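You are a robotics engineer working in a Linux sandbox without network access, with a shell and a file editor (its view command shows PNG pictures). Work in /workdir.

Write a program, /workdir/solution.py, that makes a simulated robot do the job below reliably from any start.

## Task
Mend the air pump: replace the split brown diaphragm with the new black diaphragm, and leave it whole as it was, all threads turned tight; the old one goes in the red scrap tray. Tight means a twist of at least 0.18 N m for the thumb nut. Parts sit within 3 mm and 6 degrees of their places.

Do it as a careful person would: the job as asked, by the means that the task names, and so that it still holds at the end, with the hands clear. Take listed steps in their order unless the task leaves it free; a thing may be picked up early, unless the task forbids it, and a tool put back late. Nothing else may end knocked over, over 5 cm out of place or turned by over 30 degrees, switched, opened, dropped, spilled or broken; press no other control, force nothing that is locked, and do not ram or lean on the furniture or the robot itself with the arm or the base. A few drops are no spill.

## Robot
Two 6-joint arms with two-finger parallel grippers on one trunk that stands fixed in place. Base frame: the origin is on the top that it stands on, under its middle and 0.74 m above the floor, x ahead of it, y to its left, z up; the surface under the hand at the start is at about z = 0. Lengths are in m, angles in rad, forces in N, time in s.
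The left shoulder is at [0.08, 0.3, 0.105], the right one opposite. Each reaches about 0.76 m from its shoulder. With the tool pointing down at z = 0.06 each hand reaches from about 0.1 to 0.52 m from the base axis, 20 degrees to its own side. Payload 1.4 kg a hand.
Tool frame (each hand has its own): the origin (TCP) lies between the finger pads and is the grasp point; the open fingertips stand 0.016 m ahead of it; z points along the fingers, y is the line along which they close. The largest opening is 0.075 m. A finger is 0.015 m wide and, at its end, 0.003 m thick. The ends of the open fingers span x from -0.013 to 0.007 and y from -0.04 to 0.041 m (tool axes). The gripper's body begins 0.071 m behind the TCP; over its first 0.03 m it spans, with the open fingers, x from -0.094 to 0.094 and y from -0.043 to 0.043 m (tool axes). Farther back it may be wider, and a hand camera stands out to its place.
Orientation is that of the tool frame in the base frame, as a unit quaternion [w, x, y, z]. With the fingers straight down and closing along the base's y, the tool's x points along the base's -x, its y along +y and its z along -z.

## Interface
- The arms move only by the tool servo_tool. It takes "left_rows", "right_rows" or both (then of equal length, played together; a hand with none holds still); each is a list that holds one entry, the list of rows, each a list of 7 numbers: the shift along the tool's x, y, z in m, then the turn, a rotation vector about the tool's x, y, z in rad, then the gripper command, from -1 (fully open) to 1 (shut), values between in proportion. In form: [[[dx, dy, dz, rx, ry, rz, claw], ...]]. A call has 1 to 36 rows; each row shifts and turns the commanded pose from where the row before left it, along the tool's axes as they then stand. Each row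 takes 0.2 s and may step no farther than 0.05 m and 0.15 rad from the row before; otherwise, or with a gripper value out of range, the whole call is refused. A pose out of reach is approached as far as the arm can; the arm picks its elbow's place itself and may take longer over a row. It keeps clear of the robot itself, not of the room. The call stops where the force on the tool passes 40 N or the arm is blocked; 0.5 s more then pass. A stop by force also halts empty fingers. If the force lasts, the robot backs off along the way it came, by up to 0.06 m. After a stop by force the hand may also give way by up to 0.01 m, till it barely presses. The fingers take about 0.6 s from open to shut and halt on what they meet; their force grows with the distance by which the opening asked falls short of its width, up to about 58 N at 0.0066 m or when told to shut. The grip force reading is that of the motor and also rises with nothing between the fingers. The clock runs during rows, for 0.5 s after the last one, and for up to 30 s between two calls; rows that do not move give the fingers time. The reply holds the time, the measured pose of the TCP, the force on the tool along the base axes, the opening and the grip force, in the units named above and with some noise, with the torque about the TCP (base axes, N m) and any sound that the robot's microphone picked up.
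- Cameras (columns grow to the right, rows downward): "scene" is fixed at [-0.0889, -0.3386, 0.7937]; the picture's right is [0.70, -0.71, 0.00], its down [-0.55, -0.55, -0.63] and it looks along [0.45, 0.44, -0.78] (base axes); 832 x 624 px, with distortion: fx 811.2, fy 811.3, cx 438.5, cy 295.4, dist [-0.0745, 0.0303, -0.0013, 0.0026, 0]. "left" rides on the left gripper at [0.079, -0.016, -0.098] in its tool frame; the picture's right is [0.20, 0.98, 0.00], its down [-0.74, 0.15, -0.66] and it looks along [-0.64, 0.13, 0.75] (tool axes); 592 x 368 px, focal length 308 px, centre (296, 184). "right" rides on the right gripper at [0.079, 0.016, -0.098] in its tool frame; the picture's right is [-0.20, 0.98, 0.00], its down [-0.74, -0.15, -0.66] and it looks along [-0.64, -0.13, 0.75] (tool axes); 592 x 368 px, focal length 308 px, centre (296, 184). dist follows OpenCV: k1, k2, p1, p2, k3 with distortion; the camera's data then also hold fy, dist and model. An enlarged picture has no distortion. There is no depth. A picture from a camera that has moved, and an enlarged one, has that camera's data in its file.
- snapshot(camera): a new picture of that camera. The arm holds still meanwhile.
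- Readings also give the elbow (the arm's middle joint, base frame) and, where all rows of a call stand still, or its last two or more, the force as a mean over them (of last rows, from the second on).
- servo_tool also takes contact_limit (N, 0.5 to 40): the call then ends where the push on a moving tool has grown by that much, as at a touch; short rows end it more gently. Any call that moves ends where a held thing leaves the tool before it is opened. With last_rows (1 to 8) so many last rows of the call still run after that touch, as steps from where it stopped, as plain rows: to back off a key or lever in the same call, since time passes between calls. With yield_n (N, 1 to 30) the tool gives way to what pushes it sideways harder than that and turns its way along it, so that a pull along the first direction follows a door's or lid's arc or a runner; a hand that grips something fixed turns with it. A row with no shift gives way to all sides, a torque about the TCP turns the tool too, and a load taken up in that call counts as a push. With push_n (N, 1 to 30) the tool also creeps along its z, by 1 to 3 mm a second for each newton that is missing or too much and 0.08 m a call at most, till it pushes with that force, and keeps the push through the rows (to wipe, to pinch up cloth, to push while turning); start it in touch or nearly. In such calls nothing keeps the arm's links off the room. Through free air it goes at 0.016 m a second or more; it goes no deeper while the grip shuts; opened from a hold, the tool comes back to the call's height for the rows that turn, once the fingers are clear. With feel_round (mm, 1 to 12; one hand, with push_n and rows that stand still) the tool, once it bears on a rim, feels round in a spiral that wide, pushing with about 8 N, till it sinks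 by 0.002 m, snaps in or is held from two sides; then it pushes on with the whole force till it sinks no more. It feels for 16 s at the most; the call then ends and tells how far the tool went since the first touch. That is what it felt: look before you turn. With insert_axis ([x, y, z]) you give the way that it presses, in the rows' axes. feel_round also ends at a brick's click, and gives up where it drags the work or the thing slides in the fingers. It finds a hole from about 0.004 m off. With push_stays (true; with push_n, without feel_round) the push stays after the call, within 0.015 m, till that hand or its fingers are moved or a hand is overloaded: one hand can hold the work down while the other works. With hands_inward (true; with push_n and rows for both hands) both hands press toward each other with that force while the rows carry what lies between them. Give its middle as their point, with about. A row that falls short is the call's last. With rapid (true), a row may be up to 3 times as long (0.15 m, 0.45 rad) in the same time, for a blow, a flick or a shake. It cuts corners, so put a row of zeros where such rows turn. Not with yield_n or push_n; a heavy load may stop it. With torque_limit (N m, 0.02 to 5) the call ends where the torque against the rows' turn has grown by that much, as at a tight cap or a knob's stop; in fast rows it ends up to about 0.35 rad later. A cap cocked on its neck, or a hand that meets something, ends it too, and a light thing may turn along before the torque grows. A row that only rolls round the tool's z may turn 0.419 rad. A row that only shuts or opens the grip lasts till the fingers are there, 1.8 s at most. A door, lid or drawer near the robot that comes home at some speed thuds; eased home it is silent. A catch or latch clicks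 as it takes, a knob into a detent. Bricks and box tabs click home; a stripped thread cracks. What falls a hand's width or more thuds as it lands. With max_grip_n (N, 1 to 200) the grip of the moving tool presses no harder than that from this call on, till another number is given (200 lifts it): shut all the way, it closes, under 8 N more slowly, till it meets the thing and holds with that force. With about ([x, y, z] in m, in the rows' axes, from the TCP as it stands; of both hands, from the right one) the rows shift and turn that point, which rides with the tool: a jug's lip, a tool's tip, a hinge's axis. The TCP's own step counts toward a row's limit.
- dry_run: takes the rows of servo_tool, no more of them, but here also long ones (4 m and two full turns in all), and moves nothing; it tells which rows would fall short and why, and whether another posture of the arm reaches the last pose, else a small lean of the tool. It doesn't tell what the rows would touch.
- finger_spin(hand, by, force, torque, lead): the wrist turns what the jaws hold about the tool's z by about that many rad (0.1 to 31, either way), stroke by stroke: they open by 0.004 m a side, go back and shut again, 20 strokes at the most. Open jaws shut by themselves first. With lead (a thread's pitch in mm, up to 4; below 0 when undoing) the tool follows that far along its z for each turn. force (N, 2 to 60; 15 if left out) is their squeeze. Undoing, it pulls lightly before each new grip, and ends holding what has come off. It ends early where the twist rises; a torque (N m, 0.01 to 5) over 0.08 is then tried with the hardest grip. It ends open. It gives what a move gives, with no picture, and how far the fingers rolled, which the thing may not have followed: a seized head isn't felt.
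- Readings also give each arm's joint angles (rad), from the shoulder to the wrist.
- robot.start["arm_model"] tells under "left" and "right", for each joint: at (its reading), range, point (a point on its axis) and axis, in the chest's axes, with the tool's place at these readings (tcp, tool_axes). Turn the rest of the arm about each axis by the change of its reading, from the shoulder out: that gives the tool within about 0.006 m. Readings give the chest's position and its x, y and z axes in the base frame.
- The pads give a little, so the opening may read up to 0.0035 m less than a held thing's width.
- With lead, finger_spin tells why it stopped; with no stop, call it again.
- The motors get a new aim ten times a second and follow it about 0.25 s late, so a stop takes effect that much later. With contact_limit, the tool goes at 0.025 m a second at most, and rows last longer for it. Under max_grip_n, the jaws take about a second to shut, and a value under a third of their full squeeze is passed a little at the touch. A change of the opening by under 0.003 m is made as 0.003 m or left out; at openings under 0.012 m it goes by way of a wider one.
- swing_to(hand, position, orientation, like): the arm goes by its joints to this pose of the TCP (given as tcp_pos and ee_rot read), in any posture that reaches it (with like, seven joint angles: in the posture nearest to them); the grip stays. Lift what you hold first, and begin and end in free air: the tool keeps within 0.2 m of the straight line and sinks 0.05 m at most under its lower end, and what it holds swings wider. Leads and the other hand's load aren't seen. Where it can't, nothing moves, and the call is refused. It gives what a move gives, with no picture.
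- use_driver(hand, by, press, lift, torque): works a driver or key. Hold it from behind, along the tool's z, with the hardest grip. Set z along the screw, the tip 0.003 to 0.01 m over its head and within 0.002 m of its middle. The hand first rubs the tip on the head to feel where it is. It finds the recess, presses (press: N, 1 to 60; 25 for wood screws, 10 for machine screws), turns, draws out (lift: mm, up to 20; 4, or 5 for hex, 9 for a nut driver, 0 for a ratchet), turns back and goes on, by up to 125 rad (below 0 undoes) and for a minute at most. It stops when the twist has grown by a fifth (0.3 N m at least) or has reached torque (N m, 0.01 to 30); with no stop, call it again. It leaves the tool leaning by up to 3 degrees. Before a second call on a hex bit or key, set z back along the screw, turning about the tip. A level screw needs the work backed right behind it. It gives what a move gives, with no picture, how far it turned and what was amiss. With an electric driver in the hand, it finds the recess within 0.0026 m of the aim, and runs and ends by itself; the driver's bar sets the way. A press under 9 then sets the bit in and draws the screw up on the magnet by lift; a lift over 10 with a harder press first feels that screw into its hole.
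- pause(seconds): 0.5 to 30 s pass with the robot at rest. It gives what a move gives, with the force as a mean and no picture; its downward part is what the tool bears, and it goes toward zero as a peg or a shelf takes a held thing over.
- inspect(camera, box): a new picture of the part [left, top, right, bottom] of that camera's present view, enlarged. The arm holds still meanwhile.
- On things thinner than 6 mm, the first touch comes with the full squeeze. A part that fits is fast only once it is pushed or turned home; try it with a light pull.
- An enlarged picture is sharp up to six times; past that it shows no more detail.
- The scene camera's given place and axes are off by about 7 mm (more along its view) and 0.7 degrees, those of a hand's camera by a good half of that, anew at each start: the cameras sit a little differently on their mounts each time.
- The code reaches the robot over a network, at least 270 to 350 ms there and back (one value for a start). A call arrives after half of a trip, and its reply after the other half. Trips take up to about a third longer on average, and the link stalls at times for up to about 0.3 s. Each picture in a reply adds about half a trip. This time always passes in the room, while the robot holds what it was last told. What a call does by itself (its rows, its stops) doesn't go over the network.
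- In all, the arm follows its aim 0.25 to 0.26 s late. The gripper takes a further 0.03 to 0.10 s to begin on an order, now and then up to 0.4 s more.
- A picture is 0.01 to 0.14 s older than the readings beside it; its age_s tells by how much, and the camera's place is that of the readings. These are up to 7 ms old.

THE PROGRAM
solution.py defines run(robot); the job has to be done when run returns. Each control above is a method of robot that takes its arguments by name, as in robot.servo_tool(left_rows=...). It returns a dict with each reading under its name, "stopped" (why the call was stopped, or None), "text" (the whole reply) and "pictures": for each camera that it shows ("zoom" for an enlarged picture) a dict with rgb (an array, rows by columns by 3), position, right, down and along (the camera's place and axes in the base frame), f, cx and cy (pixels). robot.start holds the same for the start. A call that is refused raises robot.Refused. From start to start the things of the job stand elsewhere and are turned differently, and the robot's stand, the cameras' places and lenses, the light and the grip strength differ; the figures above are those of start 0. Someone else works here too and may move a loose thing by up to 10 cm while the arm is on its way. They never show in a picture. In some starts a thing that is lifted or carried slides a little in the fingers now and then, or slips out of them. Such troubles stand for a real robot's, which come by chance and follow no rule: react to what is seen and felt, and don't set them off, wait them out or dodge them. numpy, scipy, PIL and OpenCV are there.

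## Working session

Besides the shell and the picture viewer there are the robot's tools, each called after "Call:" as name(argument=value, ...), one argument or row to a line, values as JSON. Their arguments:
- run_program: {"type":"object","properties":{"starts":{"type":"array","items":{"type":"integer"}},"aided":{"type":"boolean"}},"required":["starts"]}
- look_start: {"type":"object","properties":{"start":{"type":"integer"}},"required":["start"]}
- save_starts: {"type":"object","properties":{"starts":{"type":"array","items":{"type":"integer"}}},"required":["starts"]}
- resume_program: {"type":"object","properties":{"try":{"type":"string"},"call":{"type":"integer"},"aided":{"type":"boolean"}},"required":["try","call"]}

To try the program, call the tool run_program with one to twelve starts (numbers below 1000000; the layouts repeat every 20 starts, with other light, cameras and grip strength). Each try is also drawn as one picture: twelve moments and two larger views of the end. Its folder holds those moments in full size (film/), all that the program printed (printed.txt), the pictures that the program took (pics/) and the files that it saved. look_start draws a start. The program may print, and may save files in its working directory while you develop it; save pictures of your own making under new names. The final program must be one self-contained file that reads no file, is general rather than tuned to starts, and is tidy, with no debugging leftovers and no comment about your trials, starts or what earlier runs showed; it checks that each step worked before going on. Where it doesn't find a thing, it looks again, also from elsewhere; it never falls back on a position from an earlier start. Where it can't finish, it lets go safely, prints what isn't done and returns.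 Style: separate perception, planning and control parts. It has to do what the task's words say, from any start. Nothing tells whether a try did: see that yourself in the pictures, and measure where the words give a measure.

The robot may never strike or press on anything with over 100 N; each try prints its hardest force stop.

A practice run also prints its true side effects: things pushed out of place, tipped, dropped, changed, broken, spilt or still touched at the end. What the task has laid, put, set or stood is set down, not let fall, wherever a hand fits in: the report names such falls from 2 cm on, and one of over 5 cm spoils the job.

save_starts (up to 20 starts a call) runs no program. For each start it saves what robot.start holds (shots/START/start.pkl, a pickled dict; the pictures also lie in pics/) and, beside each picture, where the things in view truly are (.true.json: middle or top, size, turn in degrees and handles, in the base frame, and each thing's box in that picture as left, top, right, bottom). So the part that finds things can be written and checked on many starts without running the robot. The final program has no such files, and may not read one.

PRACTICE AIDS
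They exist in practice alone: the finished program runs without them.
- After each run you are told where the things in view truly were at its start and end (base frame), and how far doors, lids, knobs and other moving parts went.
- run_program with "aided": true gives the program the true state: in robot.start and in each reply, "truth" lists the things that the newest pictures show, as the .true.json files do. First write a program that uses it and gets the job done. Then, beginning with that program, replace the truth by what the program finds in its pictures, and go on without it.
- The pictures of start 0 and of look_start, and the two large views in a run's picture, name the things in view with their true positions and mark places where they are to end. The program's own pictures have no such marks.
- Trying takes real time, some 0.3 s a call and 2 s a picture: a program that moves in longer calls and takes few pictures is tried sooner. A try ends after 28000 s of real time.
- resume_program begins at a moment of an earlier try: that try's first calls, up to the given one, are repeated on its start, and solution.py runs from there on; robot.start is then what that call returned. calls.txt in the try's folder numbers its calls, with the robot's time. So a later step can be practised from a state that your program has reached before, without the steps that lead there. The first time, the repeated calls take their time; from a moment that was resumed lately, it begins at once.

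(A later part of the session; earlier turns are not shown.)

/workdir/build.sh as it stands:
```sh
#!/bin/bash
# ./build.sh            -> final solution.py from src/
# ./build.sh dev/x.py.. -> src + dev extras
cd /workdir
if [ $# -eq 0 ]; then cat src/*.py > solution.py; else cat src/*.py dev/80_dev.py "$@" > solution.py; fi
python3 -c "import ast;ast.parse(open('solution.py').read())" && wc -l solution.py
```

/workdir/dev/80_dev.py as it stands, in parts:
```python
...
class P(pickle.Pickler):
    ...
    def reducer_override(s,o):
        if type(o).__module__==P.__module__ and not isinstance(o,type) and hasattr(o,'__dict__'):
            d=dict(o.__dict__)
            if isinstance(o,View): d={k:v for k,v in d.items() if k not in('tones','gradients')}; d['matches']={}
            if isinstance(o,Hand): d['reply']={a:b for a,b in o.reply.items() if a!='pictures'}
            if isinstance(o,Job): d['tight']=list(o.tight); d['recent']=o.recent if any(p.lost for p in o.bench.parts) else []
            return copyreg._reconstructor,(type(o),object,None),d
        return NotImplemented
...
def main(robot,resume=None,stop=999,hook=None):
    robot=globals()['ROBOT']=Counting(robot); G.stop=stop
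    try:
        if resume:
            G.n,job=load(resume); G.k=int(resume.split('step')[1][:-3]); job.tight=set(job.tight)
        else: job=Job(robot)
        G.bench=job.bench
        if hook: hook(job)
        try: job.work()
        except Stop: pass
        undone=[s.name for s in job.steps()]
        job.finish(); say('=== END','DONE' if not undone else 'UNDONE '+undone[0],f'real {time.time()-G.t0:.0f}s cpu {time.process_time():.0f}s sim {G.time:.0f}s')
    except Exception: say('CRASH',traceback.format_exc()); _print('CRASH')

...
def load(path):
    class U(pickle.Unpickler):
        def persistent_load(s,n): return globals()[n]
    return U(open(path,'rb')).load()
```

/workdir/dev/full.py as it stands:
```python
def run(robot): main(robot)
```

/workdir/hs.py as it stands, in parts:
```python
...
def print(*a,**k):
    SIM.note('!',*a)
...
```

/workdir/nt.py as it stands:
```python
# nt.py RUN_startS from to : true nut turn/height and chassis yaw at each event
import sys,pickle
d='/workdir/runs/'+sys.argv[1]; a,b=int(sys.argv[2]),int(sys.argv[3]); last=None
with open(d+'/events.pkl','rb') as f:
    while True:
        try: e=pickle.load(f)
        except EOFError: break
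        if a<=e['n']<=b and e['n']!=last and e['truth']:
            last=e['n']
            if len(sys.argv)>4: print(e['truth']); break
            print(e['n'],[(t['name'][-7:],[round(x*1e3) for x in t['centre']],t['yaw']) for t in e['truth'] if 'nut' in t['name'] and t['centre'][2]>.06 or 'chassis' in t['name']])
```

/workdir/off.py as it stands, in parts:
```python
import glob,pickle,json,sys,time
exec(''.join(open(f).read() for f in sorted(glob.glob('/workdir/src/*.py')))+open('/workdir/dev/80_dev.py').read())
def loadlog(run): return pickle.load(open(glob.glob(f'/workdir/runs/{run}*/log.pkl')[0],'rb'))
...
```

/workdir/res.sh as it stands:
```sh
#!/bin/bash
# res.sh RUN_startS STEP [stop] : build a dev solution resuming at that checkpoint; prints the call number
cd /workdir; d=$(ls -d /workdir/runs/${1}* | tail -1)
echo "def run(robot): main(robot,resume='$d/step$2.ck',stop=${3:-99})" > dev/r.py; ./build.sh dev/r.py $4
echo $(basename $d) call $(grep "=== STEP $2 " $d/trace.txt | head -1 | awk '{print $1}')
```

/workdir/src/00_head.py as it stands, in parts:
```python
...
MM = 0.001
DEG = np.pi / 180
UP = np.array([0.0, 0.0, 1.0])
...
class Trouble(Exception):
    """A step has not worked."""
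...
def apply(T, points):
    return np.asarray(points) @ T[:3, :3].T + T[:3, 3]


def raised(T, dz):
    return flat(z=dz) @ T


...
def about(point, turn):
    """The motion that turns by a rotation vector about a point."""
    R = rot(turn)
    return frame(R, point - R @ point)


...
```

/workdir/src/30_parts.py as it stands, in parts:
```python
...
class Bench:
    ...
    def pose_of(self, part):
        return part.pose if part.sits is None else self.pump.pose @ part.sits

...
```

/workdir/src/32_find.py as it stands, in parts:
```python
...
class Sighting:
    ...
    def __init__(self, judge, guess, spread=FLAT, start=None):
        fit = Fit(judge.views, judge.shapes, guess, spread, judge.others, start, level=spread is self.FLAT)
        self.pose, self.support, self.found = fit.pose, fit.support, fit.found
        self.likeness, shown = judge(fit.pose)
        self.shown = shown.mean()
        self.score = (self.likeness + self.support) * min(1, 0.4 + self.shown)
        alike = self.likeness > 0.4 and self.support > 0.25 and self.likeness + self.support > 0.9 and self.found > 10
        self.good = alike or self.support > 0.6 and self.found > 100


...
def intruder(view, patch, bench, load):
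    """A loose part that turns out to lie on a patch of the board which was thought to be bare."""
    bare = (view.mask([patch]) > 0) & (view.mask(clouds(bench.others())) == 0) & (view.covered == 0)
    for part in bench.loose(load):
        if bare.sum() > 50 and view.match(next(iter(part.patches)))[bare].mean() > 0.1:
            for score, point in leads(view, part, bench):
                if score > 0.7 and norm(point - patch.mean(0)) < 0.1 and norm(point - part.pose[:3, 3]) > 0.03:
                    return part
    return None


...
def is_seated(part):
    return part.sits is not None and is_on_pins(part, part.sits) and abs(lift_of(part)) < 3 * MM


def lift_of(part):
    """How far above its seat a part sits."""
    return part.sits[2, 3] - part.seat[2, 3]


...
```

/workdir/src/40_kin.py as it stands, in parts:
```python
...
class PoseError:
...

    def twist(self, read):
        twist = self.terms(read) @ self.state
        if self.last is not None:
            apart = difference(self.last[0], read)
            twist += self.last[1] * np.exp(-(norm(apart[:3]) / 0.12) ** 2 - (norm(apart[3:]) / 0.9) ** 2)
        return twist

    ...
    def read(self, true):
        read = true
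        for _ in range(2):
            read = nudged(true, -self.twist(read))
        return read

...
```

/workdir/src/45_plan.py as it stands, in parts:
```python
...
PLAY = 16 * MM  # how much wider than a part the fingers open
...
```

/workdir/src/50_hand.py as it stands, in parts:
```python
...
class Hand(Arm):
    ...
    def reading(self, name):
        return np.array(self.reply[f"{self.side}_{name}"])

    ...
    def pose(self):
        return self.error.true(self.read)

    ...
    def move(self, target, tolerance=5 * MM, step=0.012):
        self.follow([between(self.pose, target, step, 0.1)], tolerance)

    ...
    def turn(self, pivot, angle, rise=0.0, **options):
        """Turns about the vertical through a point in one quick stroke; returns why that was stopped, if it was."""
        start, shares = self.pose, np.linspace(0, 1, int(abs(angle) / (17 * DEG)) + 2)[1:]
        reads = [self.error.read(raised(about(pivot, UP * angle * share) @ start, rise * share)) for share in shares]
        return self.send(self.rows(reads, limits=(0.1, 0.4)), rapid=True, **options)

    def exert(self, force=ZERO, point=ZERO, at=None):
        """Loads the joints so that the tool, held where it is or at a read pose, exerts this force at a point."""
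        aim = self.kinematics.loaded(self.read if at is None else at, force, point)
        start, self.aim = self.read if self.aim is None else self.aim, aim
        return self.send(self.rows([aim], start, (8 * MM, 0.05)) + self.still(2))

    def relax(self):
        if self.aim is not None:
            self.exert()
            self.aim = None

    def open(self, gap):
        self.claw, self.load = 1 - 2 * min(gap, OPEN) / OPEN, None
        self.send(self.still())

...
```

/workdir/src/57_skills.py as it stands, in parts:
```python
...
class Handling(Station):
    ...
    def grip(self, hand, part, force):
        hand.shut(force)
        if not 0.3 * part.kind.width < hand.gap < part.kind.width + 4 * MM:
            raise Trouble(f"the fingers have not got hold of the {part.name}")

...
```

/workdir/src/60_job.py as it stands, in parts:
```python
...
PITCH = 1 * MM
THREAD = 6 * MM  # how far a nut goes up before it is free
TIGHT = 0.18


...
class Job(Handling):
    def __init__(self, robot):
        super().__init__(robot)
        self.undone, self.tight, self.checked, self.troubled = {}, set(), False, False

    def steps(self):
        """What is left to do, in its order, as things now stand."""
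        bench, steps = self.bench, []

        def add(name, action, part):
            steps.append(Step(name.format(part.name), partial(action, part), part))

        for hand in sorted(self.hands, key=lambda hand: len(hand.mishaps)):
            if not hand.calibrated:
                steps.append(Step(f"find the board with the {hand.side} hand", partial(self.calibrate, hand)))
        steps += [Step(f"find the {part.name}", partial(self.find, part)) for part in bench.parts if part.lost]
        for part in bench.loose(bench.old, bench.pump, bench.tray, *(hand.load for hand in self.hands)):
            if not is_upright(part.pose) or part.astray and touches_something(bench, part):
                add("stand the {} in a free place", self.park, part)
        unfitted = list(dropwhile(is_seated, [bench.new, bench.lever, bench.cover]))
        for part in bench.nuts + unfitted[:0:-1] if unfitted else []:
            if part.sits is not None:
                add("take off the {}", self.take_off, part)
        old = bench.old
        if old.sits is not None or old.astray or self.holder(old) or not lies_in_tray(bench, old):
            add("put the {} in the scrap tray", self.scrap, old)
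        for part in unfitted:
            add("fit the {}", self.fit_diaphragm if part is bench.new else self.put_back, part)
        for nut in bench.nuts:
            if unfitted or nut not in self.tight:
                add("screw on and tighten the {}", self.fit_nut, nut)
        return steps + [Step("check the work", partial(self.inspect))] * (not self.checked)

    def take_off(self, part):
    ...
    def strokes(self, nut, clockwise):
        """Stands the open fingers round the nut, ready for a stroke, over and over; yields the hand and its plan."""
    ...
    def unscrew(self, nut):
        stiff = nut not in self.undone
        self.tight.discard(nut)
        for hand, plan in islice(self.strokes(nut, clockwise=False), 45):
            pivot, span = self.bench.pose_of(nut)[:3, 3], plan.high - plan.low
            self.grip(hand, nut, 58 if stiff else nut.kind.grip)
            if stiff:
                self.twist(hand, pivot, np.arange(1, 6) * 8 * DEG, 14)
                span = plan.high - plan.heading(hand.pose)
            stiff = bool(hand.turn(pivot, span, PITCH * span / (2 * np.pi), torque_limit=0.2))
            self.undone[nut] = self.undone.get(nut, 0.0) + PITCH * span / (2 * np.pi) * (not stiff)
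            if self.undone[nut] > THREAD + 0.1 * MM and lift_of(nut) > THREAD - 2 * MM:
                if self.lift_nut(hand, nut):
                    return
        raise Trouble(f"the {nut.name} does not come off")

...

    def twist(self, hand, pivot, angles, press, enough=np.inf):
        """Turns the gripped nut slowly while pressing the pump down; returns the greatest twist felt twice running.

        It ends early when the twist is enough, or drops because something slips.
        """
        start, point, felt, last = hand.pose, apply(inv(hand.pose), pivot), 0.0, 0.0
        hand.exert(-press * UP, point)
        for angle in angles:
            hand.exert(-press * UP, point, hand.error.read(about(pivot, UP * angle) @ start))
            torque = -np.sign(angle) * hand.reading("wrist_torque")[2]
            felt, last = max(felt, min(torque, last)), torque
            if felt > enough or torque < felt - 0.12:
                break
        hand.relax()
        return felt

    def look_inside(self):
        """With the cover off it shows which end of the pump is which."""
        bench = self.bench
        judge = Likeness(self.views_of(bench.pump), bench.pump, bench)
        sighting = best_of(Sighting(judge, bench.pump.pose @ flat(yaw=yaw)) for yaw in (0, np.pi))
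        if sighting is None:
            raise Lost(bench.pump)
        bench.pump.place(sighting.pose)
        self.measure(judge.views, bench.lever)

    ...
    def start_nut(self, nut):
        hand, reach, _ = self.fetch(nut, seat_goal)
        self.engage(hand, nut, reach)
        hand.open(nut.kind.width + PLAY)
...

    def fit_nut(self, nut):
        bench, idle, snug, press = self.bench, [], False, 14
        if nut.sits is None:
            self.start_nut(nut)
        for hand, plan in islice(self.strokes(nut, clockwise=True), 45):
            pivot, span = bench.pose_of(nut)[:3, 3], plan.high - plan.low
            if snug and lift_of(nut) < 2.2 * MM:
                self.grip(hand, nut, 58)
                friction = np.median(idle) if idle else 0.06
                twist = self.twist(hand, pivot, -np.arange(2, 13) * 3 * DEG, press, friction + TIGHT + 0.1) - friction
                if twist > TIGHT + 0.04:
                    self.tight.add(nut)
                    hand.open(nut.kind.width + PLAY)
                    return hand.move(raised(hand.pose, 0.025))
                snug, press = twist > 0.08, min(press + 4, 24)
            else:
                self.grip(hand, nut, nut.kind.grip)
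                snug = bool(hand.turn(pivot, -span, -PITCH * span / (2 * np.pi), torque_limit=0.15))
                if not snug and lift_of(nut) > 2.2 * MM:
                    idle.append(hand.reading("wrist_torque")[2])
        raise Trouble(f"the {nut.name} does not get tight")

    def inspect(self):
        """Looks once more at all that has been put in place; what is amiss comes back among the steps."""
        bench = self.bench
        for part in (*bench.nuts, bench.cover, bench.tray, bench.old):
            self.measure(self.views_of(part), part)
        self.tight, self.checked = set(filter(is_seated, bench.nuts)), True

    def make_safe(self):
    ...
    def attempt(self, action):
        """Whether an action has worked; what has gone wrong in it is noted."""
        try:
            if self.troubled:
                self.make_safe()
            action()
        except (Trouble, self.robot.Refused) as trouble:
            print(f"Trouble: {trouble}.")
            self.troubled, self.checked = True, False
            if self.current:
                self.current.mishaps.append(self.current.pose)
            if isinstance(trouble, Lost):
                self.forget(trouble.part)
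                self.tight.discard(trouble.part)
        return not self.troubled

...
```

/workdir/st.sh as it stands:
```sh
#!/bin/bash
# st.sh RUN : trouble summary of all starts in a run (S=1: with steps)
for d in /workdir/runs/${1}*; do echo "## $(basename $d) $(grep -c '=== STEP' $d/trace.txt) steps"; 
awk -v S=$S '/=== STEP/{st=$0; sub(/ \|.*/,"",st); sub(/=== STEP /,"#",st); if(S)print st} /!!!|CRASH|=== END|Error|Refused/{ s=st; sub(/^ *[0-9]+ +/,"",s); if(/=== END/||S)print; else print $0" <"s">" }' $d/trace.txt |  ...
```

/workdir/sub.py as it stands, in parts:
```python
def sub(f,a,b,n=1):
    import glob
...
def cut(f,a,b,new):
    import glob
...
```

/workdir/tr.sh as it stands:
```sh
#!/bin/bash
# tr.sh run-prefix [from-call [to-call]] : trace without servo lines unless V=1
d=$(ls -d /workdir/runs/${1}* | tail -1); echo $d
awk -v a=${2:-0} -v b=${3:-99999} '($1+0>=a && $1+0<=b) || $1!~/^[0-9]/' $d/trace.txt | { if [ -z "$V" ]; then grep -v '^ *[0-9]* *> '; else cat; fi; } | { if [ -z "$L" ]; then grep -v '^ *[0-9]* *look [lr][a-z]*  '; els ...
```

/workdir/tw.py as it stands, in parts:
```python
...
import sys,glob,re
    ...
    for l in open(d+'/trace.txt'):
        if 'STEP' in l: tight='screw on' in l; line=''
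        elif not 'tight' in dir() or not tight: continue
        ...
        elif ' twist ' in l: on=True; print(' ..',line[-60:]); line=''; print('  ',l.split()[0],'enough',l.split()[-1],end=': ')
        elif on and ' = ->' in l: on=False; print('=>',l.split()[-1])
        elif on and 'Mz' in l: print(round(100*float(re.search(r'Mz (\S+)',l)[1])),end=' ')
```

```bash
cd /workdir
./tr.sh 054_start51 360 440; ./tr.sh 054_start51 600 690
```

```text
/workdir/runs/054_start51
 363 confirm thumb nut 2 L0.84 S0.75 n57 v1.00 (438.7,-204.7,9.0) y-90.6 t0.0 d [-0. 3.6 0.]
 363 === STEP 9 take off the cover | real 777s cpu 86s sim 672s
 363 park cover
 364 plan cover -> transfer right c2.5 reach c0.0 (311.3,-167.0,31.0) y116.1 t0.0 tool[116.1 0. -0.] 
 364 pick cover transfer right c2.5 reach c0.0 (311.3,-167.0,31.0) y116.1 t0.0 tool[116.1 0. -0.]
 364 approach right cover (311.3,-167.0,60.0) y-63.9 t180.0
 368 confirm pump L0.90 S0.82 n124 v0.75 (311.2,-167.5,9.0) y116.1 t0.0 d [-0.1 -0.5 0.1]
 368 seated cover L0.94 S0.93 n125 [0.3 0.1 0.8 0. 1.1 -0.3]
 371 confirm pump L0.86 S0.85 n151 v0.75 (311.1,-167.3,9.0) y116.1 t0.0 d [-0.1 0.2 -0.]
 371 seated cover L0.92 S0.96 n155 [0.1 0. 0.5 0.1 0.7 -0.2]
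 373 confirm pump L0.84 S0.81 n162 v0.75 (311.1,-167.3,9.0) y116.1 t0.0 d [-0. -0. -0.]
 373 seated cover L0.93 S0.95 n162 [0.1 0. 0.4 0.1 0.5 -0.1]
 378 held cover gap55.6 [2. -0.1 27.6] L0.82 S0.92 n148 [-0.2 0. 0.2 0.1] | slip L0.84 S0.92 n143 [1. 0.1 0. -0.2]
 378 reach_for right -> reach c2.5 (358.2,-27.4,9.0) y-30.6 t0.0 tool[-30.5 -0.1 0.1] 
 378 set_down right reach c2.5 (358.2,-27.4,9.0) y-30.6 t0.0 tool[-30.5 -0.1 0.1] 0.025
 383 held cover gap55.6 [2. -0.1 27.6] L0.83 S0.92 n146 [0.2 0. 0.2 -0.] | slip L0.82 S0.93 n145 [0.6 0.1 -0.1 -0.1]
 383 leads new diaphragm @ 383 [(0.72, 316, -100, 23), (0.95, 444, -105, 23), (0.87, 340, -267, 21), (0.7, 292, -116, 44), (0.41, 274, -175, 23), (0.66, 291, -114, 42)] [
 383 !!! Trouble: the new diaphragm has moved.
 383 === STEP 10 find the new diaphragm | real 813s cpu 89s sim 711s
 383 make_safe 
 387 leads new diaphragm @ 387 [(0.87, 275, 125, 23), (0.32, 334, 149, 23), (0.6, 354, -184, 21), (0.78, 334, -273, 21), (0.56, 269, 124, 23), (0.73, 334, -181, 42), (0.5
 387 examine new diaphragm [275. 125. 23.]
 393 search new diaphragm -> L0.84 S0.60 n284 v1.00 (272.7,119.8,9.0) y-0.0 t0.0 [3.7s]
 393 === STEP 11 take off the lever | real 851s cpu 98s sim 742s
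 393 park cover
 393 reach_for right -> reach c2.5 (358.2,-27.4,9.0) y149.4 t0.0 tool[149.4 0.1 0.2] 
 393 set_down right reach c2.5 (358.2,-27.4,9.0) y149.4 t0.0 tool[149.4 0.1 0.2] 0.025
 400 held cover gap55.6 [2. -0.1 27.6] L0.82 S0.93 n149 [-0. -0. 0.3 -0.] | slip L0.84 S0.97 n151 [1.2 0.1 -0.1 -0.3]
 408 confirm cover L0.94 S0.96 n150 v0.74 (360.6,-24.9,9.0) y148.8 t0.0 d [2.4 2.5 -0.6]
 408 look_inside 
 410 confirm pump L0.79 S0.72 n374 v0.93 (312.1,-167.6,9.0) y-63.5 t0.0 d [0. -0. 0.]
 410 seated lever L0.96 S0.85 n143 [0.2 0.2 0.7 -0. 2.6 -0.1]
 410 park lever
 411 plan lever -> transfer right c2.4 reach c0.1 (310.9,-165.0,47.7) y-63.6 t2.6 tool[116.4 -2.6 0.] 
 411 pick lever transfer right c2.4 reach c0.1 (310.9,-165.0,47.7) y-63.6 t2.6 tool[116.4 -2.6 0.]
 411 approach right lever (318.0,-179.2,65.0) y-63.6 t177.4
 414 confirm pump L0.87 S0.74 n356 v0.62 (311.7,-167.7,9.0) y-63.4 t0.0 d [-0.3 -0.1 0.1]
 414 seated lever L0.90 S0.76 n138 [0.3 0.1 1.1 0. 2.4 -0.2]
 416 confirm pump L0.90 S0.72 n367 v0.59 (311.8,-167.8,9.0) y-63.3 t0.0 d [0.1 -0. 0.]
 416 seated lever L0.94 S0.77 n162 [0.2 0.1 0.9 0.1 2.8 -0.3]
 418 confirm pump L0.85 S0.73 n398 v0.68 (311.8,-167.8,9.0) y-63.4 t0.0 d [-0. -0. -0.]
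 418 seated lever L0.90 S0.78 n179 [0. 0.1 0.7 0.1 3. -0.4]
 422 held lever gap17.4 [-14.8 -0. 16.2] L0.41 S0.74 n98 [0.3 0.2 1.1 -0.3] | slip L0.42 S0.77 n105 [1.7 0.6 -0.8 0.3]
 422 reach_for right -> reach c2.3 (437.0,-358.3,9.0) y-150.6 t0.0 tool[29.6 0.6 0.4] 
 422 set_down right reach c2.3 (437.0,-358.3,9.0) y-150.6 t0.0 tool[29.6 0.6 0.4] 0.025
 424 held lever gap17.4 [-14.8 -0. 16.2] L0.91 S0.73 n100 [0.3 -0.3 1.5 -0.9] | slip L0.90 S0.73 n99 [0.9 -0.2 0.8 -1.]
 424 leads new diaphragm @ 424 [(0.19, 599, 28, 14), (0.49, 411, -351, 23), (0.15, 616, 63, 6), (0.89, 432, -359, 59), (0.22, 628, -282, 12), (0.07, 629, 91, 14)] [0.5s]
 424 !!! Trouble: the new diaphragm has moved.
 424 === STEP 12 find the new diaphragm | real 911s cpu 105s sim 804s
 424 make_safe 
 428 leads new diaphragm @ 428 [(0.87, 274, 124, 21), (0.37, 348, 131, 23), (0.33, 376, 14, 23), (0.55, 356, -186, 23), (0.58, 327, -130, 21), (0.32, 332, 40, 23), (0.56,
 428 examine new diaphragm [274. 124. 21.]
 434 search new diaphragm -> L0.84 S0.61 n288 v1.00 (272.8,119.8,9.0) y-0.0 t0.0 [3.7s]
 434 === STEP 13 put the old diaphragm in the scrap tray | real 949s cpu 114s sim 835s
 434 park lever
 434 reach_for right -> reach c2.9 (409.5,-358.0,9.0) y149.4 t0.0 tool[-30.4 1.2 0.4] 
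 434 set_down right reach c2.9 (409.5,-358.0,9.0) y149.4 t0.0 tool[-30.4 1.2 0.4] 0.025
 437 held lever gap17.4 [-14.8 -0. 16.2] L0.82 S0.77 n105 [0.4 -0.3 1.4 -1.] | slip L0.82 S0.76 n102 [0.9 -0.2 0.7 -1.2]
 437 leads new diaphragm @ 437 [(0.6, 428, -344, 23), (0.22, 592, -274, 14), (0.17, 575, -274, 14), (0.48, 429, -339, 21), (0.49, 404, -356, 59)] [0.4s]
/workdir/runs/054_start51
 601 confirm thumb nut 1 L0.83 S0.72 n48 v1.00 (410.3,-295.9,9.0) y-90.6 t0.0 d [0.1 -0.1 0.]
 603 confirm thumb nut 1 L0.82 S0.74 n57 v1.00 (410.0,-295.7,9.0) y-90.6 t0.0 d [-0.3 0.2 -0.]
 608 confirm thumb nut 1 L0.76 S0.79 n67 v1.00 (410.3,-296.0,9.0) y-90.6 t0.0 d [0.3 -0.2 0.]
 616 held thumb nut 1 gap25.0 [-0.8 -0. 20.5] L0.60 S0.60 n32 [-0.2 -0.1 -1.3 0.1] | slip L0.61 S0.63 n33 [-0. -0.1 -1.8 0.3]
 616 reach_for right -> reach c0.0 (342.3,-227.0,67.0) y116.7 t0.0 tool[117.1 0.2 0.1] 
 616 engage right thumb nut 1 reach c0.0 (342.3,-227.0,67.0) y116.7 t0.0 tool[117.1 0.2 0.1]
 616 line_up right thumb nut 1 reach c0.0 (342.3,-227.0,67.0) y116.7 t0.0 tool[117.1 0.2 0.1]
 621 held thumb nut 1 gap25.0 [-0.8 -0. 20.5] L0.51 S0.36 n85 BAD [-0.3 0.1 -1.1 0.2] | slip L0.53 S0.43 n102 [-0.1 0.4 -2.9 1.8]
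 621 confirm pump L0.89 S0.60 n242 v0.48 (313.6,-170.5,9.0) y-63.1 t0.0 d [1. -2.4 0.1]
 621 stud [66. -0. 58.] same
 625 held thumb nut 1 gap25.0 [-0.8 -0. 20.5] L0.56 S0.33 n78 BAD [-0.3 0. -1. -0.] | slip L0.57 S0.30 n71 BAD [-0. 0.2 -3. 1.3]
 625 confirm pump L0.91 S0.68 n280 v0.44 (313.5,-170.2,9.0) y-63.1 t0.0 d [-0.2 0.3 0.1]
 625 stud [65.66 0.25 58.] 
 625 = -> (65.7,0.3,58.0) y180.0 t0.0 [1.5s]
 625 feel_height right thumb nut 1 (343.4,-228.7,67.0) y116.9 t0.0
 628 held thumb nut 1 gap25.0 [-0.8 -0. 20.5] L0.58 S0.70 n37 [-0.2 0.1 -1.5 0.2] | slip L0.59 S0.79 n41 [-0. 0.1 -2.2 1.2]
 630 held thumb nut 1 gap25.0 [-2.2 -0.2 20.8] L0.56 S0.66 n35 [-0.1 0.1 -0.3 0.3] | slip L0.56 S0.72 n38 [-0. 0.1 -0.6 1.]
 632 held thumb nut 1 gap25.0 [-2.2 -0.2 20.8] L0.47 S0.66 n36 [-0. -0.1 -0.4 0.3] | slip L0.46 S0.68 n37 [0. -0. -0.5 0.8]
 634 held thumb nut 1 gap25.0 [-2.2 -0.2 20.8] L0.45 S0.66 n35 [-0. 0.1 -0.3 0.3] | slip L0.45 S0.66 n35 [-0. 0.1 -0.5 0.7]
 636 held thumb nut 1 gap25.0 [-2.2 -0.2 20.8] L0.47 S0.58 n31 [0. -0.1 -0.4 0.3] | slip L0.48 S0.68 n36 [-0. -0.1 -1.1 0.9]
 638 held thumb nut 1 gap25.0 [-2.2 -0.2 20.8] L0.45 S0.68 n36 [-0.1 0.1 -0.5 0.4] | slip L0.45 S0.77 n41 [-0. 0.1 -0.7 1.]
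 640 held thumb nut 1 gap25.0 [-2.2 -0.2 20.8] L0.42 S0.67 n36 [-0. 0. -0.3 0.2] | slip L0.42 S0.73 n39 [-0. 0. -0.9 1.2]
 642 held thumb nut 1 gap25.0 [-2.2 -0.2 20.8] L0.43 S0.70 n37 [-0. 0. -0.4 0.3] | slip L0.43 S0.77 n41 [-0. 0. -0.7 0.9]
 644 held thumb nut 1 gap25.0 [-2.2 -0.2 20.8] L0.44 S0.70 n37 [-0. 0.1 -0.3 0.2] | slip L0.44 S0.75 n40 [-0. 0.1 -0.9 1.1]
 646 held thumb nut 1 gap25.0 [-2.2 -0.2 20.8] L0.43 S0.71 n38 [-0. 0. -0.4 0.3] | slip L0.42 S0.76 n41 [0. 0.1 -0.7 1.]
 648 held thumb nut 1 gap25.0 [-2.2 -0.2 20.8] L0.65 S0.63 n34 [-0. 0. -0.5 0.2] | slip L0.66 S0.64 n33 [-0. 0. -1.1 1.1]
 650 !!! Trouble: the thumb nut 1 does not go onto its pins.
 650 === STEP 18 screw on and tighten the thumb nut 1 | real 1325s cpu 150s sim 1200s
 650 make_safe 
 651 start_nut thumb nut 1
 651 fetch thumb nut 1
 651 reach_for right -> reach c0.0 (343.4,-228.7,67.0) y-78.1 t0.0 tool[-77.7 -0.1 0.] 
 651 engage right thumb nut 1 reach c0.0 (343.4,-228.7,67.0) y-78.1 t0.0 tool[-77.7 -0.1 0.]
 651 line_up right thumb nut 1 reach c0.0 (343.4,-228.7,67.0) y-78.1 t0.0 tool[-77.7 -0.1 0.]
 655 held thumb nut 1 gap25.0 [-2.2 -0.2 20.8] L0.62 S0.37 n91 [-0.3 0.1 -0.2 1.2] | slip L0.61 S0.21 n53 BAD [0. -0.1 0.8 -1.9]
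 655 confirm pump L0.73 S0.59 n219 v0.14 (313.7,-167.7,9.0) y-62.9 t0.0 d [0.3 2.6 0.2]
 655 stud [65.66 0.25 58.] same
 658 held thumb nut 1 gap25.0 [-2.2 -0.2 20.8] L0.60 S0.37 n90 [-0.3 0.1 -0.3 1.1] | slip L0.60 S0.22 n55 BAD [0. 0.1 0.7 -1.4]
 658 confirm pump L0.74 S0.68 n222 v0.13 (313.7,-167.7,9.0) y-62.8 t0.0 d [-0.1 -0. 0.1]
 658 stud [65.66 0.25 58.] same
 658 = -> (65.7,0.3,58.0) y-15.0 t0.0 [1.3s]
 658 feel_height right thumb nut 1 (343.9,-226.0,67.0) y-77.8 t0.0
 661 held thumb nut 1 gap25.0 [-2.2 -0.2 20.8] L0.52 S0.66 n34 [-0.1 0. 0.1 0.3] | slip L0.52 S0.72 n38 [-0. 0.1 -0.1 0.9]
 663 held thumb nut 1 gap25.0 [-1.8 -0.1 20.6] L0.57 S0.61 n33 [-0. -0.2 0. 0.3] | slip L0.57 S0.68 n37 [-0. -0.1 -0.2 0.8]
 665 held thumb nut 1 gap25.0 [-1.8 -0.1 20.6] L0.56 S0.61 n33 [-0.1 -0.1 0.1 0.2] | slip L0.56 S0.63 n34 [-0. -0.1 -0.1 0.6]
 667 held thumb nut 1 gap25.0 [-1.8 -0.1 20.6] L0.53 S0.64 n33 [-0.1 0.1 0.3 0.2] | slip L0.53 S0.69 n36 [-0. 0.1 0.1 0.5]
 669 held thumb nut 1 gap25.0 [-1.8 -0.1 20.6] L0.47 S0.57 n31 [-0.1 -0.1 -0.2 0.2] | slip L0.47 S0.61 n33 [-0. -0.1 -0.4 0.6]
 671 held thumb nut 1 gap25.0 [-1.8 -0.1 20.6] L0.40 S0.73 n39 [-0. -0. -0.3 0.3] | slip L0.40 S0.73 n39 [-0. -0. -0.4 0.7]
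 671 = -> (343.9,-226.0,67.0) y-77.8 t0.0 [2.9s]
 672 plan_strokes thumb nut 1 right -> strokes right c0.0 -87..113 lean0 
 678 confirm pump L0.79 S0.55 n203 v0.51 (313.4,-168.0,9.0) y-62.9 t0.0 d [-0.3 -0.3 -0.]
 678 seated thumb nut 1 L0.82 S0.55 n93 [-0.6 -0.8 5.7 1. -0.6 0.]
 686 confirm pump L0.83 S0.55 n202 v0.54 (313.4,-168.1,9.0) y-63.0 t0.0 d [-0. -0. -0.1]
 686 seated thumb nut 1 L0.89 S0.66 n111 [-0.7 -1. 5. 1.3 -0.7 -0.]
```

```bash
cd /workdir && ./tr.sh 054_start48 0 70; S=1 N=30 ./st.sh 054_start43; grep -n "scrap tray" runs/054_start43/trace.txt | cut -c1-170
```

```text
/workdir/runs/054_start48
   0 === STEP 0 find the board with the left hand | real 0s cpu 0s sim 0s
   8 mount [76.37 -16.56 -99.41] [78.36 -16.06 -96.95] 0.79
   9 find_board True (344.2,58.1,0.0) y-90.0 t0.0
   9 === STEP 1 find the board with the right hand | real 11s cpu 1s sim 11s
  17 mount [83.83 16.47 -97.34] [79.38 15.7 -98.54] 0.88
  18 find_board True (336.2,55.2,0.0) y-90.0 t0.0
  18 === STEP 2 find the pump | real 21s cpu 2s sim 24s
  18 leads pump @ 9 [(0.69, 382, 108, 9), (0.4, 627, 99, 0)] [0.1s]
  18 leads pump @ 18 [(0.78, 370, 113, 9), (0.35, 637, -21, 0), (0.17, 596, 88, 0)] [0.1s]
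  18 examine pump [370. 113. 9.]
  25 search pump -> L0.89 S0.88 n518 v0.92 (381.9,104.0,9.0) y99.4 t0.0 [2.1s]
  25 === STEP 3 find the scrap tray | real 45s cpu 8s sim 46s
  25 leads scrap tray @ 9 [(0.42, 275, -65, 9)] [0.0s]
  25 leads scrap tray @ 18 [(0.81, 261, -89, 9)] [0.0s]
  25 leads scrap tray @ 21 [] [0.0s]
  25 leads scrap tray @ 24 [(0.79, 264, -83, 9)] [0.0s]
  25 examine scrap tray [261. -89. 9.]
  33 search scrap tray -> L0.81 S0.63 n183 v1.00 (254.7,-90.9,9.0) y54.0 t0.0 
  33 === STEP 4 find the new diaphragm | real 70s cpu 12s sim 74s
  33 leads new diaphragm @ 9 [(0.82, 303, 264, 23), (0.13, 623, 110, 14), (0.14, 611, 47, 14), (0.45, 309, 271, 23), (0.47, 335, 149, 23), (0.43, 294, 257, 23)] [0.6s]
  33 leads new diaphragm @ 18 [(0.27, 610, 99, 12), (0.56, 345, 120, 23), (0.23, 611, 95, 12), (0.41, 359, 34, 21)] [0.4s]
  33 leads new diaphragm @ 21 [(0.93, 308, 265, 15), (0.12, 639, 182, 14), (0.67, 336, 156, 23), (0.48, 309, 267, 23), (0.58, 307, 245, 23)] [0.6s]
  33 leads new diaphragm @ 24 [(0.38, 410, 135, 23), (0.55, 372, 185, 23), (0.46, 405, 159, 23)] [0.3s]
  33 leads new diaphragm @ 29 [(0.55, 298, -53, 23), (0.56, 233, -136, 23), (0.5, 227, -41, 23)] [0.2s]
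  33 leads new diaphragm @ 32 [(0.46, 229, -136, 23), (0.4, 320, -23, 23), (0.65, 393, 22, 23)] [0.3s]
  33 examine new diaphragm [308. 265. 15.]
  41 search new diaphragm -> L0.95 S0.51 n242 v1.00 (309.2,265.2,9.0) y0.0 t0.0 [2.1s]
  41 === STEP 5 take off the thumb nut 1 | real 102s cpu 20s sim 100s
  41 unscrew thumb nut 1
  41 plan_strokes thumb nut 1 left -> strokes left c4.2 -88..12 lean17 
  41 approach left thumb nut 1 (392.5,41.5,86.1) y92.1 t163.0
  44 confirm pump L0.42 S0.96 n57 v0.08 (381.6,104.0,9.0) y99.3 t0.0 d [-0.3 -0. -0.]
  44 seated thumb nut 1 L0.92 S0.70 n54 [-0.1 0. -0.6 -0.1 -0.3 -0.]
  47 confirm pump L0.25 S0.98 n62 v0.04 BAD (381.7,103.9,9.0) y99.3 t0.0 d [0.1 -0.1 -0.]
  47 !!! Trouble: the pump is not to be seen where it was.
  47 === STEP 6 find the pump | real 114s cpu 22s sim 115s
  47 make_safe 
  50 leads pump @ 50 [(0.56, 381, 86, 9), (0.19, 617, 95, 0), (0.37, 317, 337, 9)] [0.1s]
  50 examine pump [381. 86. 9.]
  56 search pump -> L0.86 S0.77 n454 v0.83 (381.6,103.9,9.0) y99.3 t0.0 [2.7s]
  56 === STEP 7 take off the thumb nut 1 | real 143s cpu 31s sim 140s
  56 unscrew thumb nut 1
  56 plan_strokes thumb nut 1 left -> strokes left c4.2 -88..12 lean17 
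  56 approach left thumb nut 1 (389.7,38.2,85.5) y-167.9 t163.0
  58 confirm pump L0.83 S0.88 n278 v0.99 (381.7,103.9,9.0) y99.3 t0.0 d [0.1 -0. 0.]
  58 seated thumb nut 1 L0.98 S0.67 n52 [0.4 0.1 0.1 0.1 0.4 0.]
  60 confirm pump L0.83 S0.87 n297 v1.00 (381.8,104.0,9.0) y99.3 t0.0 d [0.1 0.1 0.]
  60 seated thumb nut 1 L0.98 S0.69 n55 [0.1 0. -0.5 0.1 0.1 0.]
  62 confirm pump L0.77 S0.86 n335 v0.94 (381.7,103.8,9.0) y99.3 t0.0 d [-0.1 -0.2 0.]
  62 seated thumb nut 1 L0.97 S0.69 n66 [0.5 0.1 -0.5 0.2 0.5 0.]
  66 confirm pump L0.77 S0.88 n402 v0.48 (381.7,103.8,9.0) y99.3 t0.0 d [-0. 0. -0.]
  66 seated thumb nut 1 L0.95 S0.67 n126 [0.3 0.2 -0.4 0.1 -0.2 -0.]
  67 twist left [392. 39. 67.] 14
## 054_start43 16 steps
 0 #0 find board with left hand
 11 #1 find board with right hand
 20 #2 find pump
 26 #3 find scrap tray
 32 #4 find new diaphragm
 63 #5 take off thumb nut 1
 182 #6 take off thumb nut 2
 303 #7 take off cover
 328 #8 take off lever
 350 #9 put old diaphragm in scrap tray
 391 #10 fit new diaphragm
 429 #11 fit lever
 466 #12 fit cover
 496 #13 screw on and tighten thumb nut 1
 656 #14 screw on and tighten thumb nut 2
 782 #15 check work
 794 === END DONE real 1585s cpu 143s sim 1461s
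28:  26 === STEP 3 find the scrap tray | real 47s cpu 8s sim 44s
29:  26 leads scrap tray @ 11 [] [0.0s]
30:  26 leads scrap tray @ 20 [(0.89, 253, -109, 9)] [0.0s]
31:  26 leads scrap tray @ 22 [(0.78, 247, -114, 9)] [0.1s]
32:  26 leads scrap tray @ 25 [(0.56, 235, -91, 9)] [0.0s]
33:  26 examine scrap tray [ 253. -109.    9.]
38:  32   search scrap tray -> L0.89 S0.78 n230 v1.00 (253.7,-113.0,9.0) y0.3 t0.0 
499: 350 === STEP 9 put the old diaphragm in the scrap tray | real 737s cpu 74s sim 673s
552: 386   confirm scrap tray L0.88 S0.83 n88 v0.82 (252.8,-113.8,9.0) y0.1 t0.0 d [-0.9 -0.8 -0.2]
1127: 791 confirm scrap tray L0.77 S0.69 n55 v0.88 (252.9,-111.2,9.0) y0.1 t0.0 d [0.1 2.6 0. ]
```

```bash
cd /workdir && cat > mv.py <<'EOF'
# mv.py RUN [names] : when the true things moved (aided runs)
import sys,pickle,glob,numpy as np
for d in sorted(glob.glob('/workdir/runs/'+sys.argv[1]+'*')):
    names=sys.argv[2:] or ['tray','chassis','board']; last={}; out=[]
    with open(d+'/events.pkl','rb') as f:
        while True:
            try: e=pickle.load(f)
            except EOFError: break
            for t in e['truth'] or []:
                if 'centre' in t and any(n in t['name'] for n in names):
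                    p=np.r_[np.array(t['centre'])*1e3,t['yaw']]; k=t['name'].split()[-1]
                    if k not in last: last[k]=(p,e['n'])
                    elif np.abs(p-last[k][0]).max()>2.5: out.append(f"{k} {last[k][1]}-{e['n']} {np.round(p-last[k][0]).astype(int).tolist()}"); last[k]=(p,e['n'])
                    else: last[k]=(last[k][0],e['n'])
    print(d.split('/')[-1],'; '.join(out))
EOF
python3 mv.py 054
```

```text
054_start41 
054_start43 tray 386-391 [5, 3, 0, 0]
054_start46 
054_start48 chassis 891-899 [3, -2, 0, -1]; chassis 972-981 [-3, 0, 0, -2]
054_start51 chassis 761-778 [7, 6, 0, -7]
054_start57 
```

```bash
cd /workdir && V=1 L=1 ./tr.sh 054_start43 376 395
```

```text
/workdir/runs/054_start43
 376 > l 1r [228.3 71.7 51.2] F [-0.6 0.5 12.] Mz -0.03 gap 0.0 
 377 > r 4r [268.8 71.1 58.2] F [-0.2 -0.1 1.7] Mz 0.0 gap 26.3 
 378 > l 9r [231.5 72.5 53.9] F [-0.9 0.6 1.4] Mz -0.02 gap 0.0 
 379 > r 4r [269.3 69. 92.1] F [-1.4 -1.9 -1.] Mz -0.02 gap 26.3 
 380 > r 25r [251.6 -410.5 176.5] F [1.5 -0.2 0.1] Mz -0.04 gap 26.3 
 381 > l 3r [229.2 75.2 75.9] F [0.1 1.8 -2.2] Mz 0.04 gap 0.0 
 382 > l 1r [232.1 72.3 85.3] F [-0.1 -2.7 1.] Mz -0.06 gap 0.0 
 383 > l 30r [216.2 463.1 177.8] F [0.1 -0.7 -0.4] Mz 0.01 gap 0.0 
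 384 > l 1r [216.4 462.8 177.9] F [0. -0.5 -1.4] Mz 0.01 gap 75.1 
 384 fetch old diaphragm
 384 reach_for right -> reach c0.0 (253.7,-113.0,16.0) y-59.7 t0.0 tool[-59.6 -0.1 0.1] 
 384 set_down right reach c0.0 (253.7,-113.0,16.0) y-59.7 t0.0 tool[-59.6 -0.1 0.1] 0.03
 385 > r 23r [259.3 -114. 62.1] F [0.5 0.3 1.6] Mz -0.03 gap 26.3 
 386 look right [253.6 -114.6 61.9] [-59.6 -0.1 0.6] innov [-0.5 0.4 0. 0.1 -0.1 0.1] load [167.9 -72.9 14.7]
 386 held old diaphragm gap26.3 [-0.6 -0. 16.3] L0.92 S0.54 n48 [-0.2 0.1 -0.8 -0.4] | slip L0.92 S0.59 n52 [-0. 0.2 -0.6 -1.]
 386 confirm scrap tray L0.88 S0.83 n88 v0.82 (252.8,-113.8,9.0) y0.1 t0.0 d [-0.9 -0.8 -0.2]
 387 > r 3r [258.2 -111.4 38.7] F [0.6 -0.2 0.] Mz 0.07 gap 26.3 
 388 > r 3r [257.5 -110.9 29.8] F [-0.1 -1.5 0.1] Mz -0.04 gap 26.3 
 389 > r 1r [257.2 -110.4 29.4] F [-0.5 -0.2 0.] Mz -0.01 gap 44.4 
 390 > r 3r [257.3 -111.5 57.3] F [-3.5 -0.9 -1.7] Mz -0.08 gap 44.4 
 391 look right [251.6 -111.4 56.7] [-59.5 0.4 -0.4] innov [-0.2 2. -0.2 0.2 -0.1 0.2]
 391 confirm old diaphragm L0.98 S0.76 n88 v0.77 (257.2,-108.2,16.0) y-59.7 t0.0 d [3.6 4.8 0.]
 391 === STEP 10 fit the new diaphragm | real 838s cpu 86s sim 766s
 391 fetch new diaphragm
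 392 > dry every row is in reach
 392 plan new diaphragm -> transfer left c0.4 reach c0.4 (210.2,330.6,9.0) y-90.0 t0.0 tool[-90. -0. -0.] 
 392 pick new diaphragm transfer left c0.4 reach c0.4 (210.2,330.6,9.0) y-90.0 t0.0 tool[-90. -0. -0.]
 393 > r 23r [251.3 -410.9 177.2] F [0.9 0.1 0.5] Mz -0.03 gap 44.4 
 393 approach left new diaphragm (210.2,330.6,27.0) y90.0 t180.0
 394 > l 1r [216.4 463.1 178.3] F [0.7 -0.2 -0.3] Mz 0.04 gap 45.1 
 395 > l 36r [269. 339.8 105.3] F [2.1 0.3 0.4] Mz -0.03 gap 45.1 
```

```bash
cd /workdir && cat > /tmp/e.py <<'EOF'
import sys; sys.path.insert(0,'/workdir')
from sub import *
sub('60_job',"""        self.undone, self.tight, self.checked, self.troubled = {}, set(), False, False
""","""        self.undone, self.tests_stood, self.checked, self.troubled = {}, Counter(), False, False
        self.idle_twists = {hand: [0.07] for hand in self.hands}
""")
sub('60_job',"""        for nut in bench.nuts:
            if unfitted or nut not in self.tight:
                add("screw on and tighten the {}", self.fit_nut, nut)
""","""        for count, name in enumerate(("screw on and tighten the {}", "make sure that the {} is tight")):
            for nut in bench.nuts:
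                if unfitted or self.tests_stood[nut] <= count:
                    add(name, self.fit_nut, nut)
""")
sub('60_job',"""        self.tight.discard(nut)
        for hand, plan""","""        self.tests_stood.clear()
        for hand, plan""")
cut('60_job','    def twist(self','    def look_inside','''    def twist(self, hand, pivot, angles, press, enough=np.inf):
        """Turns the gripped nut slowly while pressing the pump down; returns the greatest twist felt three times.

        It ends early when the twist is enough, or drops because something slips.
        """
        start, point, felt = hand.pose, apply(inv(hand.pose), pivot), [0.0] * 3
        hand.exert(-press * UP, point)
        for angle in angles:
            hand.exert(-press * UP, point, hand.error.read(about(pivot, UP * angle) @ start))
            torque = -np.sign(angle) * hand.reading("wrist_torque")[2]
            insort(felt, torque)
            if felt[-3] > enough or torque < felt[-2] - 0.1:
                break
        hand.relax()
        return felt[-3]

''')
cut('60_job','    def fit_nut(self','    def inspect','''    def fit_nut(self, nut):
        """Screws a nut down till it stands a test twist; if it gives way, the other one is to be tested again."""
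        bench, snug, press = self.bench, self.tests_stood[nut] > 0, 18
        if nut.sits is None:
            self.start_nut(nut)
        for hand, plan in islice(self.strokes(nut, clockwise=True), 45):
            pivot, span = bench.pose_of(nut)[:3, 3], plan.high - plan.low
            if snug and lift_of(nut) < 2.2 * MM:
                self.grip(hand, nut, 58)
                friction = np.median(self.idle_twists[hand])
                twist = self.twist(hand, pivot, -np.arange(2, 10) * 3 * DEG, press, friction + TIGHT) - friction
                if twist > TIGHT:
                    self.tests_stood[nut] += 1
                    hand.open(nut.kind.width + PLAY)
                    return hand.move(raised(hand.pose, 0.025))
                snug, press = twist > 0.08, min(press + 2, 22)
            else:
                self.grip(hand, nut, nut.kind.grip)
                snug = bool(hand.turn(pivot, -span, -PITCH * span / (2 * np.pi), torque_limit=0.15))
                if not snug and lift_of(nut) > 2.2 * MM:
                    self.idle_twists[hand].append(hand.reading("wrist_torque")[2])
            self.tests_stood &= Counter(other for other in bench.nuts if other is not nut)
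        raise Trouble(f"the {nut.name} does not get tight")

''')
sub('60_job',"TIGHT = 0.18\n","TIGHT = 0.23  # the twist asked for, 0.18 N m, with a margin for the doubt in the readings\n")
sub('60_job',"""        self.tight, self.checked = set(filter(is_seated, bench.nuts)), True
""","""        for nut in bench.nuts:
            if not is_seated(nut):
                del self.tests_stood[nut]
        self.checked = True
""")
sub('60_job',"""                self.tight.discard(trouble.part)
""","""                del self.tests_stood[trouble.part]
""")
sub('32_find',"self.good = alike or self.support > 0.6 and self.found > 100","self.good = alike or self.support > 0.6 and self.support * self.found > 55")
sub('32_find',"""                if score > 0.7 and norm(point - patch.mean(0)) < 0.1 and norm(point - part.pose[:3, 3]) > 0.03:
""","""                near = norm(point - patch.mean(0)) < 0.1 and point[2] < 0.035
                if score > 0.7 and near and norm(point - part.pose[:3, 3]) > 0.03:
""")
sub('dev/80_dev.py',"d['tight']=list(o.tight); ","d['tests_stood']=list(o.tests_stood.items()); d['idle_twists']=list(o.idle_twists.values()); ")
sub('dev/80_dev.py',"job.tight=set(job.tight)","job.tests_stood=Counter(dict(job.tests_stood)); job.idle_twists=dict(zip(job.hands,job.idle_twists))")
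EOF
python3 /tmp/e.py && python3 lint.py; grep -n "tight\b" hs.py ev.py res.sh src/*.py | cut -c1-160; sed -i "s/tight='screw on' in l/tight='tight' in l/; s/elif on and ' = ->' in l/elif on and '= ->' in l/" tw.py; python3 tw.py 054_start41
```

```text
unused globals []
unused attrs []
unknown attrs []
lines 2578 over 120: 0
hs.py:70:        s.grip(hand,nut,30); hand.turn(s.bench.pose_of(nut)[:3,3],plan.low-plan.high); hand.open(.041); hand.move(raised(hand.pose,.025)); nut.sits=nut
src/42_clear.py:91:    tight = min(5 * MM, headroom(body, start, obstacles), headroom(body, goal, obstacles)) - 2 * MM
src/42_clear.py:94:        if all(headroom(body, pose, obstacles) > tight and arm.room(pose) > -0.04 for pose in direct):
src/42_clear.py:100:            if all(headroom(body, pose, obstacles) > tight for leg in legs for pose in leg):
src/60_job.py:50:        for count, name in enumerate(("screw on and tighten the {}", "make sure that the {} is tight")):
src/60_job.py:262:        raise Trouble(f"the {nut.name} does not get tight")
054_start41
 .. .06 z2.8 0.01 z2.6 0.06 z2. 0.09 z1.7 0.04 z1. -0.1*12 z-0.1
   609 enough 0.339999: -4 20 19 26 23 33 38 39 -4 3 3 -1 3 4 1 0 1 0 1 -1 -3 -2 4 1 0 2 0 0 2 1 -2 -3 -7 2 1 -5 -1 1 4 -6 0 4 -2 -1 -5 1 -1 1 1 0 -5 2 0 0 -4 5 -1 3 -5 4 -3 1 1 -4 -5 1 -2 7 -8 1 2 -2 2 5 -2 -2 2 -1 -1 -3 1 -3 -5 -5 3 -1  ..  z2.2 0.07 z1.6 0.07 z0.9 0.06 z0.6 0.08 z0.3 -0.06*12 z-0.1
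   747 enough 0.35: -2 5 8 16 22 20 25 27 30 32 43 48 6 1 -2 
```

```bash
cd /workdir && sed -i "s/elif on and '= ->' in l/elif on and '=  ->' in l/" tw.py; python3 tw.py 054_start41; sed -n 62,72p hs.py | cut -c1-330
```

```text
054_start41
 .. .06 z2.8 0.01 z2.6 0.06 z2. 0.09 z1.7 0.04 z1. -0.1*12 z-0.1
   609 enough 0.339999: -4 20 19 26 23 33 38 39 -4 => 0.38
 ..  z2.2 0.07 z1.6 0.07 z0.9 0.06 z0.6 0.08 z0.3 -0.06*12 z-0.1
   747 enough 0.35: -2 5 8 16 22 20 25 27 30 32 43 48 6 => 0.43
    nut.sits=raised(nut.seat,THREAD)
    for hand,plan in islice(s.strokes(nut,False),1):
        s.robot.note('strokes',hand.side,round((plan.high-plan.low)/DEG),'lean',round(np.arccos(-plan.grasp[2,2])/DEG))
        s.grip(hand,nut,30); hand.turn(s.bench.pose_of(nut)[:3,3],plan.high-plan.low); s.lift_nut(hand,nut)
Job.unscrew=_unscrew
def _fit(s,nut):
    if nut.sits is None: s.start_nut(nut)
    for hand,plan in islice(s.strokes(nut,True),1):
        s.grip(hand,nut,30); hand.turn(s.bench.pose_of(nut)[:3,3],plan.low-plan.high); hand.open(.041); hand.move(raised(hand.pose,.025)); nut.sits=nut.seat; s.tight.add(nut)
Job.fit_nut=_fit; Handling.feel_height=lambda *a:None
def wrapm(cls,name,before=None,after=None):
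```

```bash
cd /workdir && sed -i 's/s.tight.add(nut)/s.tests_stood[nut]+=1/' hs.py && python3 hs.py 4 && ./build.sh dev/full.py
```

```text
Traceback (most recent call last):
  File "/workdir/hs.py", line 4, in <module>
    exec(''.join(open(f).read() for f in sorted(glob.glob('/workdir/src/*.py'))))
    ~~~~^^^^^^^^^^^^^^^^^^^^^^^^^^^^^^^^^^^^^^^^^^^^^^^^^^^^^^^^^^^^^^^^^^^^^^^^^
  File "<string>", line 16, in <module>
    from ._kdtree import *
    from ._ckdtree import cKDTree, cKDTreeNode  # type: ignore[import-not-found]
    ^^^^^^^^^^^^^^^^^^^^^^^^^^^^^^^^^^^^^^^^^^
  File "scipy/spatial/_ckdtree.pyx", line 11, in init scipy.spatial._ckdtree
    from ._base import *
    from ._sputils import (asmatrix, check_reshape_kwargs, check_shape,
                           get_sum_dtype, isdense, isscalarlike, _todata,
                           matrix, validateaxis, getdtype, is_pydata_spmatrix)
    from scipy._lib._util import np_long, np_ulong
    from scipy._lib._array_api import (Array, array_namespace, is_lazy_array,
                                       is_numpy, is_marray, xp_result_device,
                                       xp_size, xp_result_type)
    from scipy._lib.array_api_compat import (
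    ...<11 lines>...
    )
    from numpy import *  # noqa: F403  # pyright: ignore[reportWildcardImportFromLibrary]
    ^^^^^^^^^^^^^^^^^^^
  File "<frozen importlib._bootstrap>", line 1418, in _handle_fromlist
  File "<frozen importlib._bootstrap>", line 1420, in _handle_fromlist
    import numpy.testing as testing
    from ._private import extbuild
    import pathlib
    from ._local import *
    import ntpath
  File "<frozen importlib._bootstrap>", line 1360, in _find_and_load
  File "<frozen importlib._bootstrap>", line 1331, in _find_and_load_unlocked
  File "<frozen importlib._bootstrap>", line 935, in _load_unlocked
  File "<frozen importlib._bootstrap>", line 1176, in exec_module
  File "<frozen ntpath>", line 172, in <module>
  File "/workdir/nt.py", line 3, in <module>
    d='/workdir/runs/'+sys.argv[1]; a,b=int(sys.argv[2]),int(sys.argv[3]); last=None
                                            ~~~~~~~~^^^
IndexError: list index out of range
```

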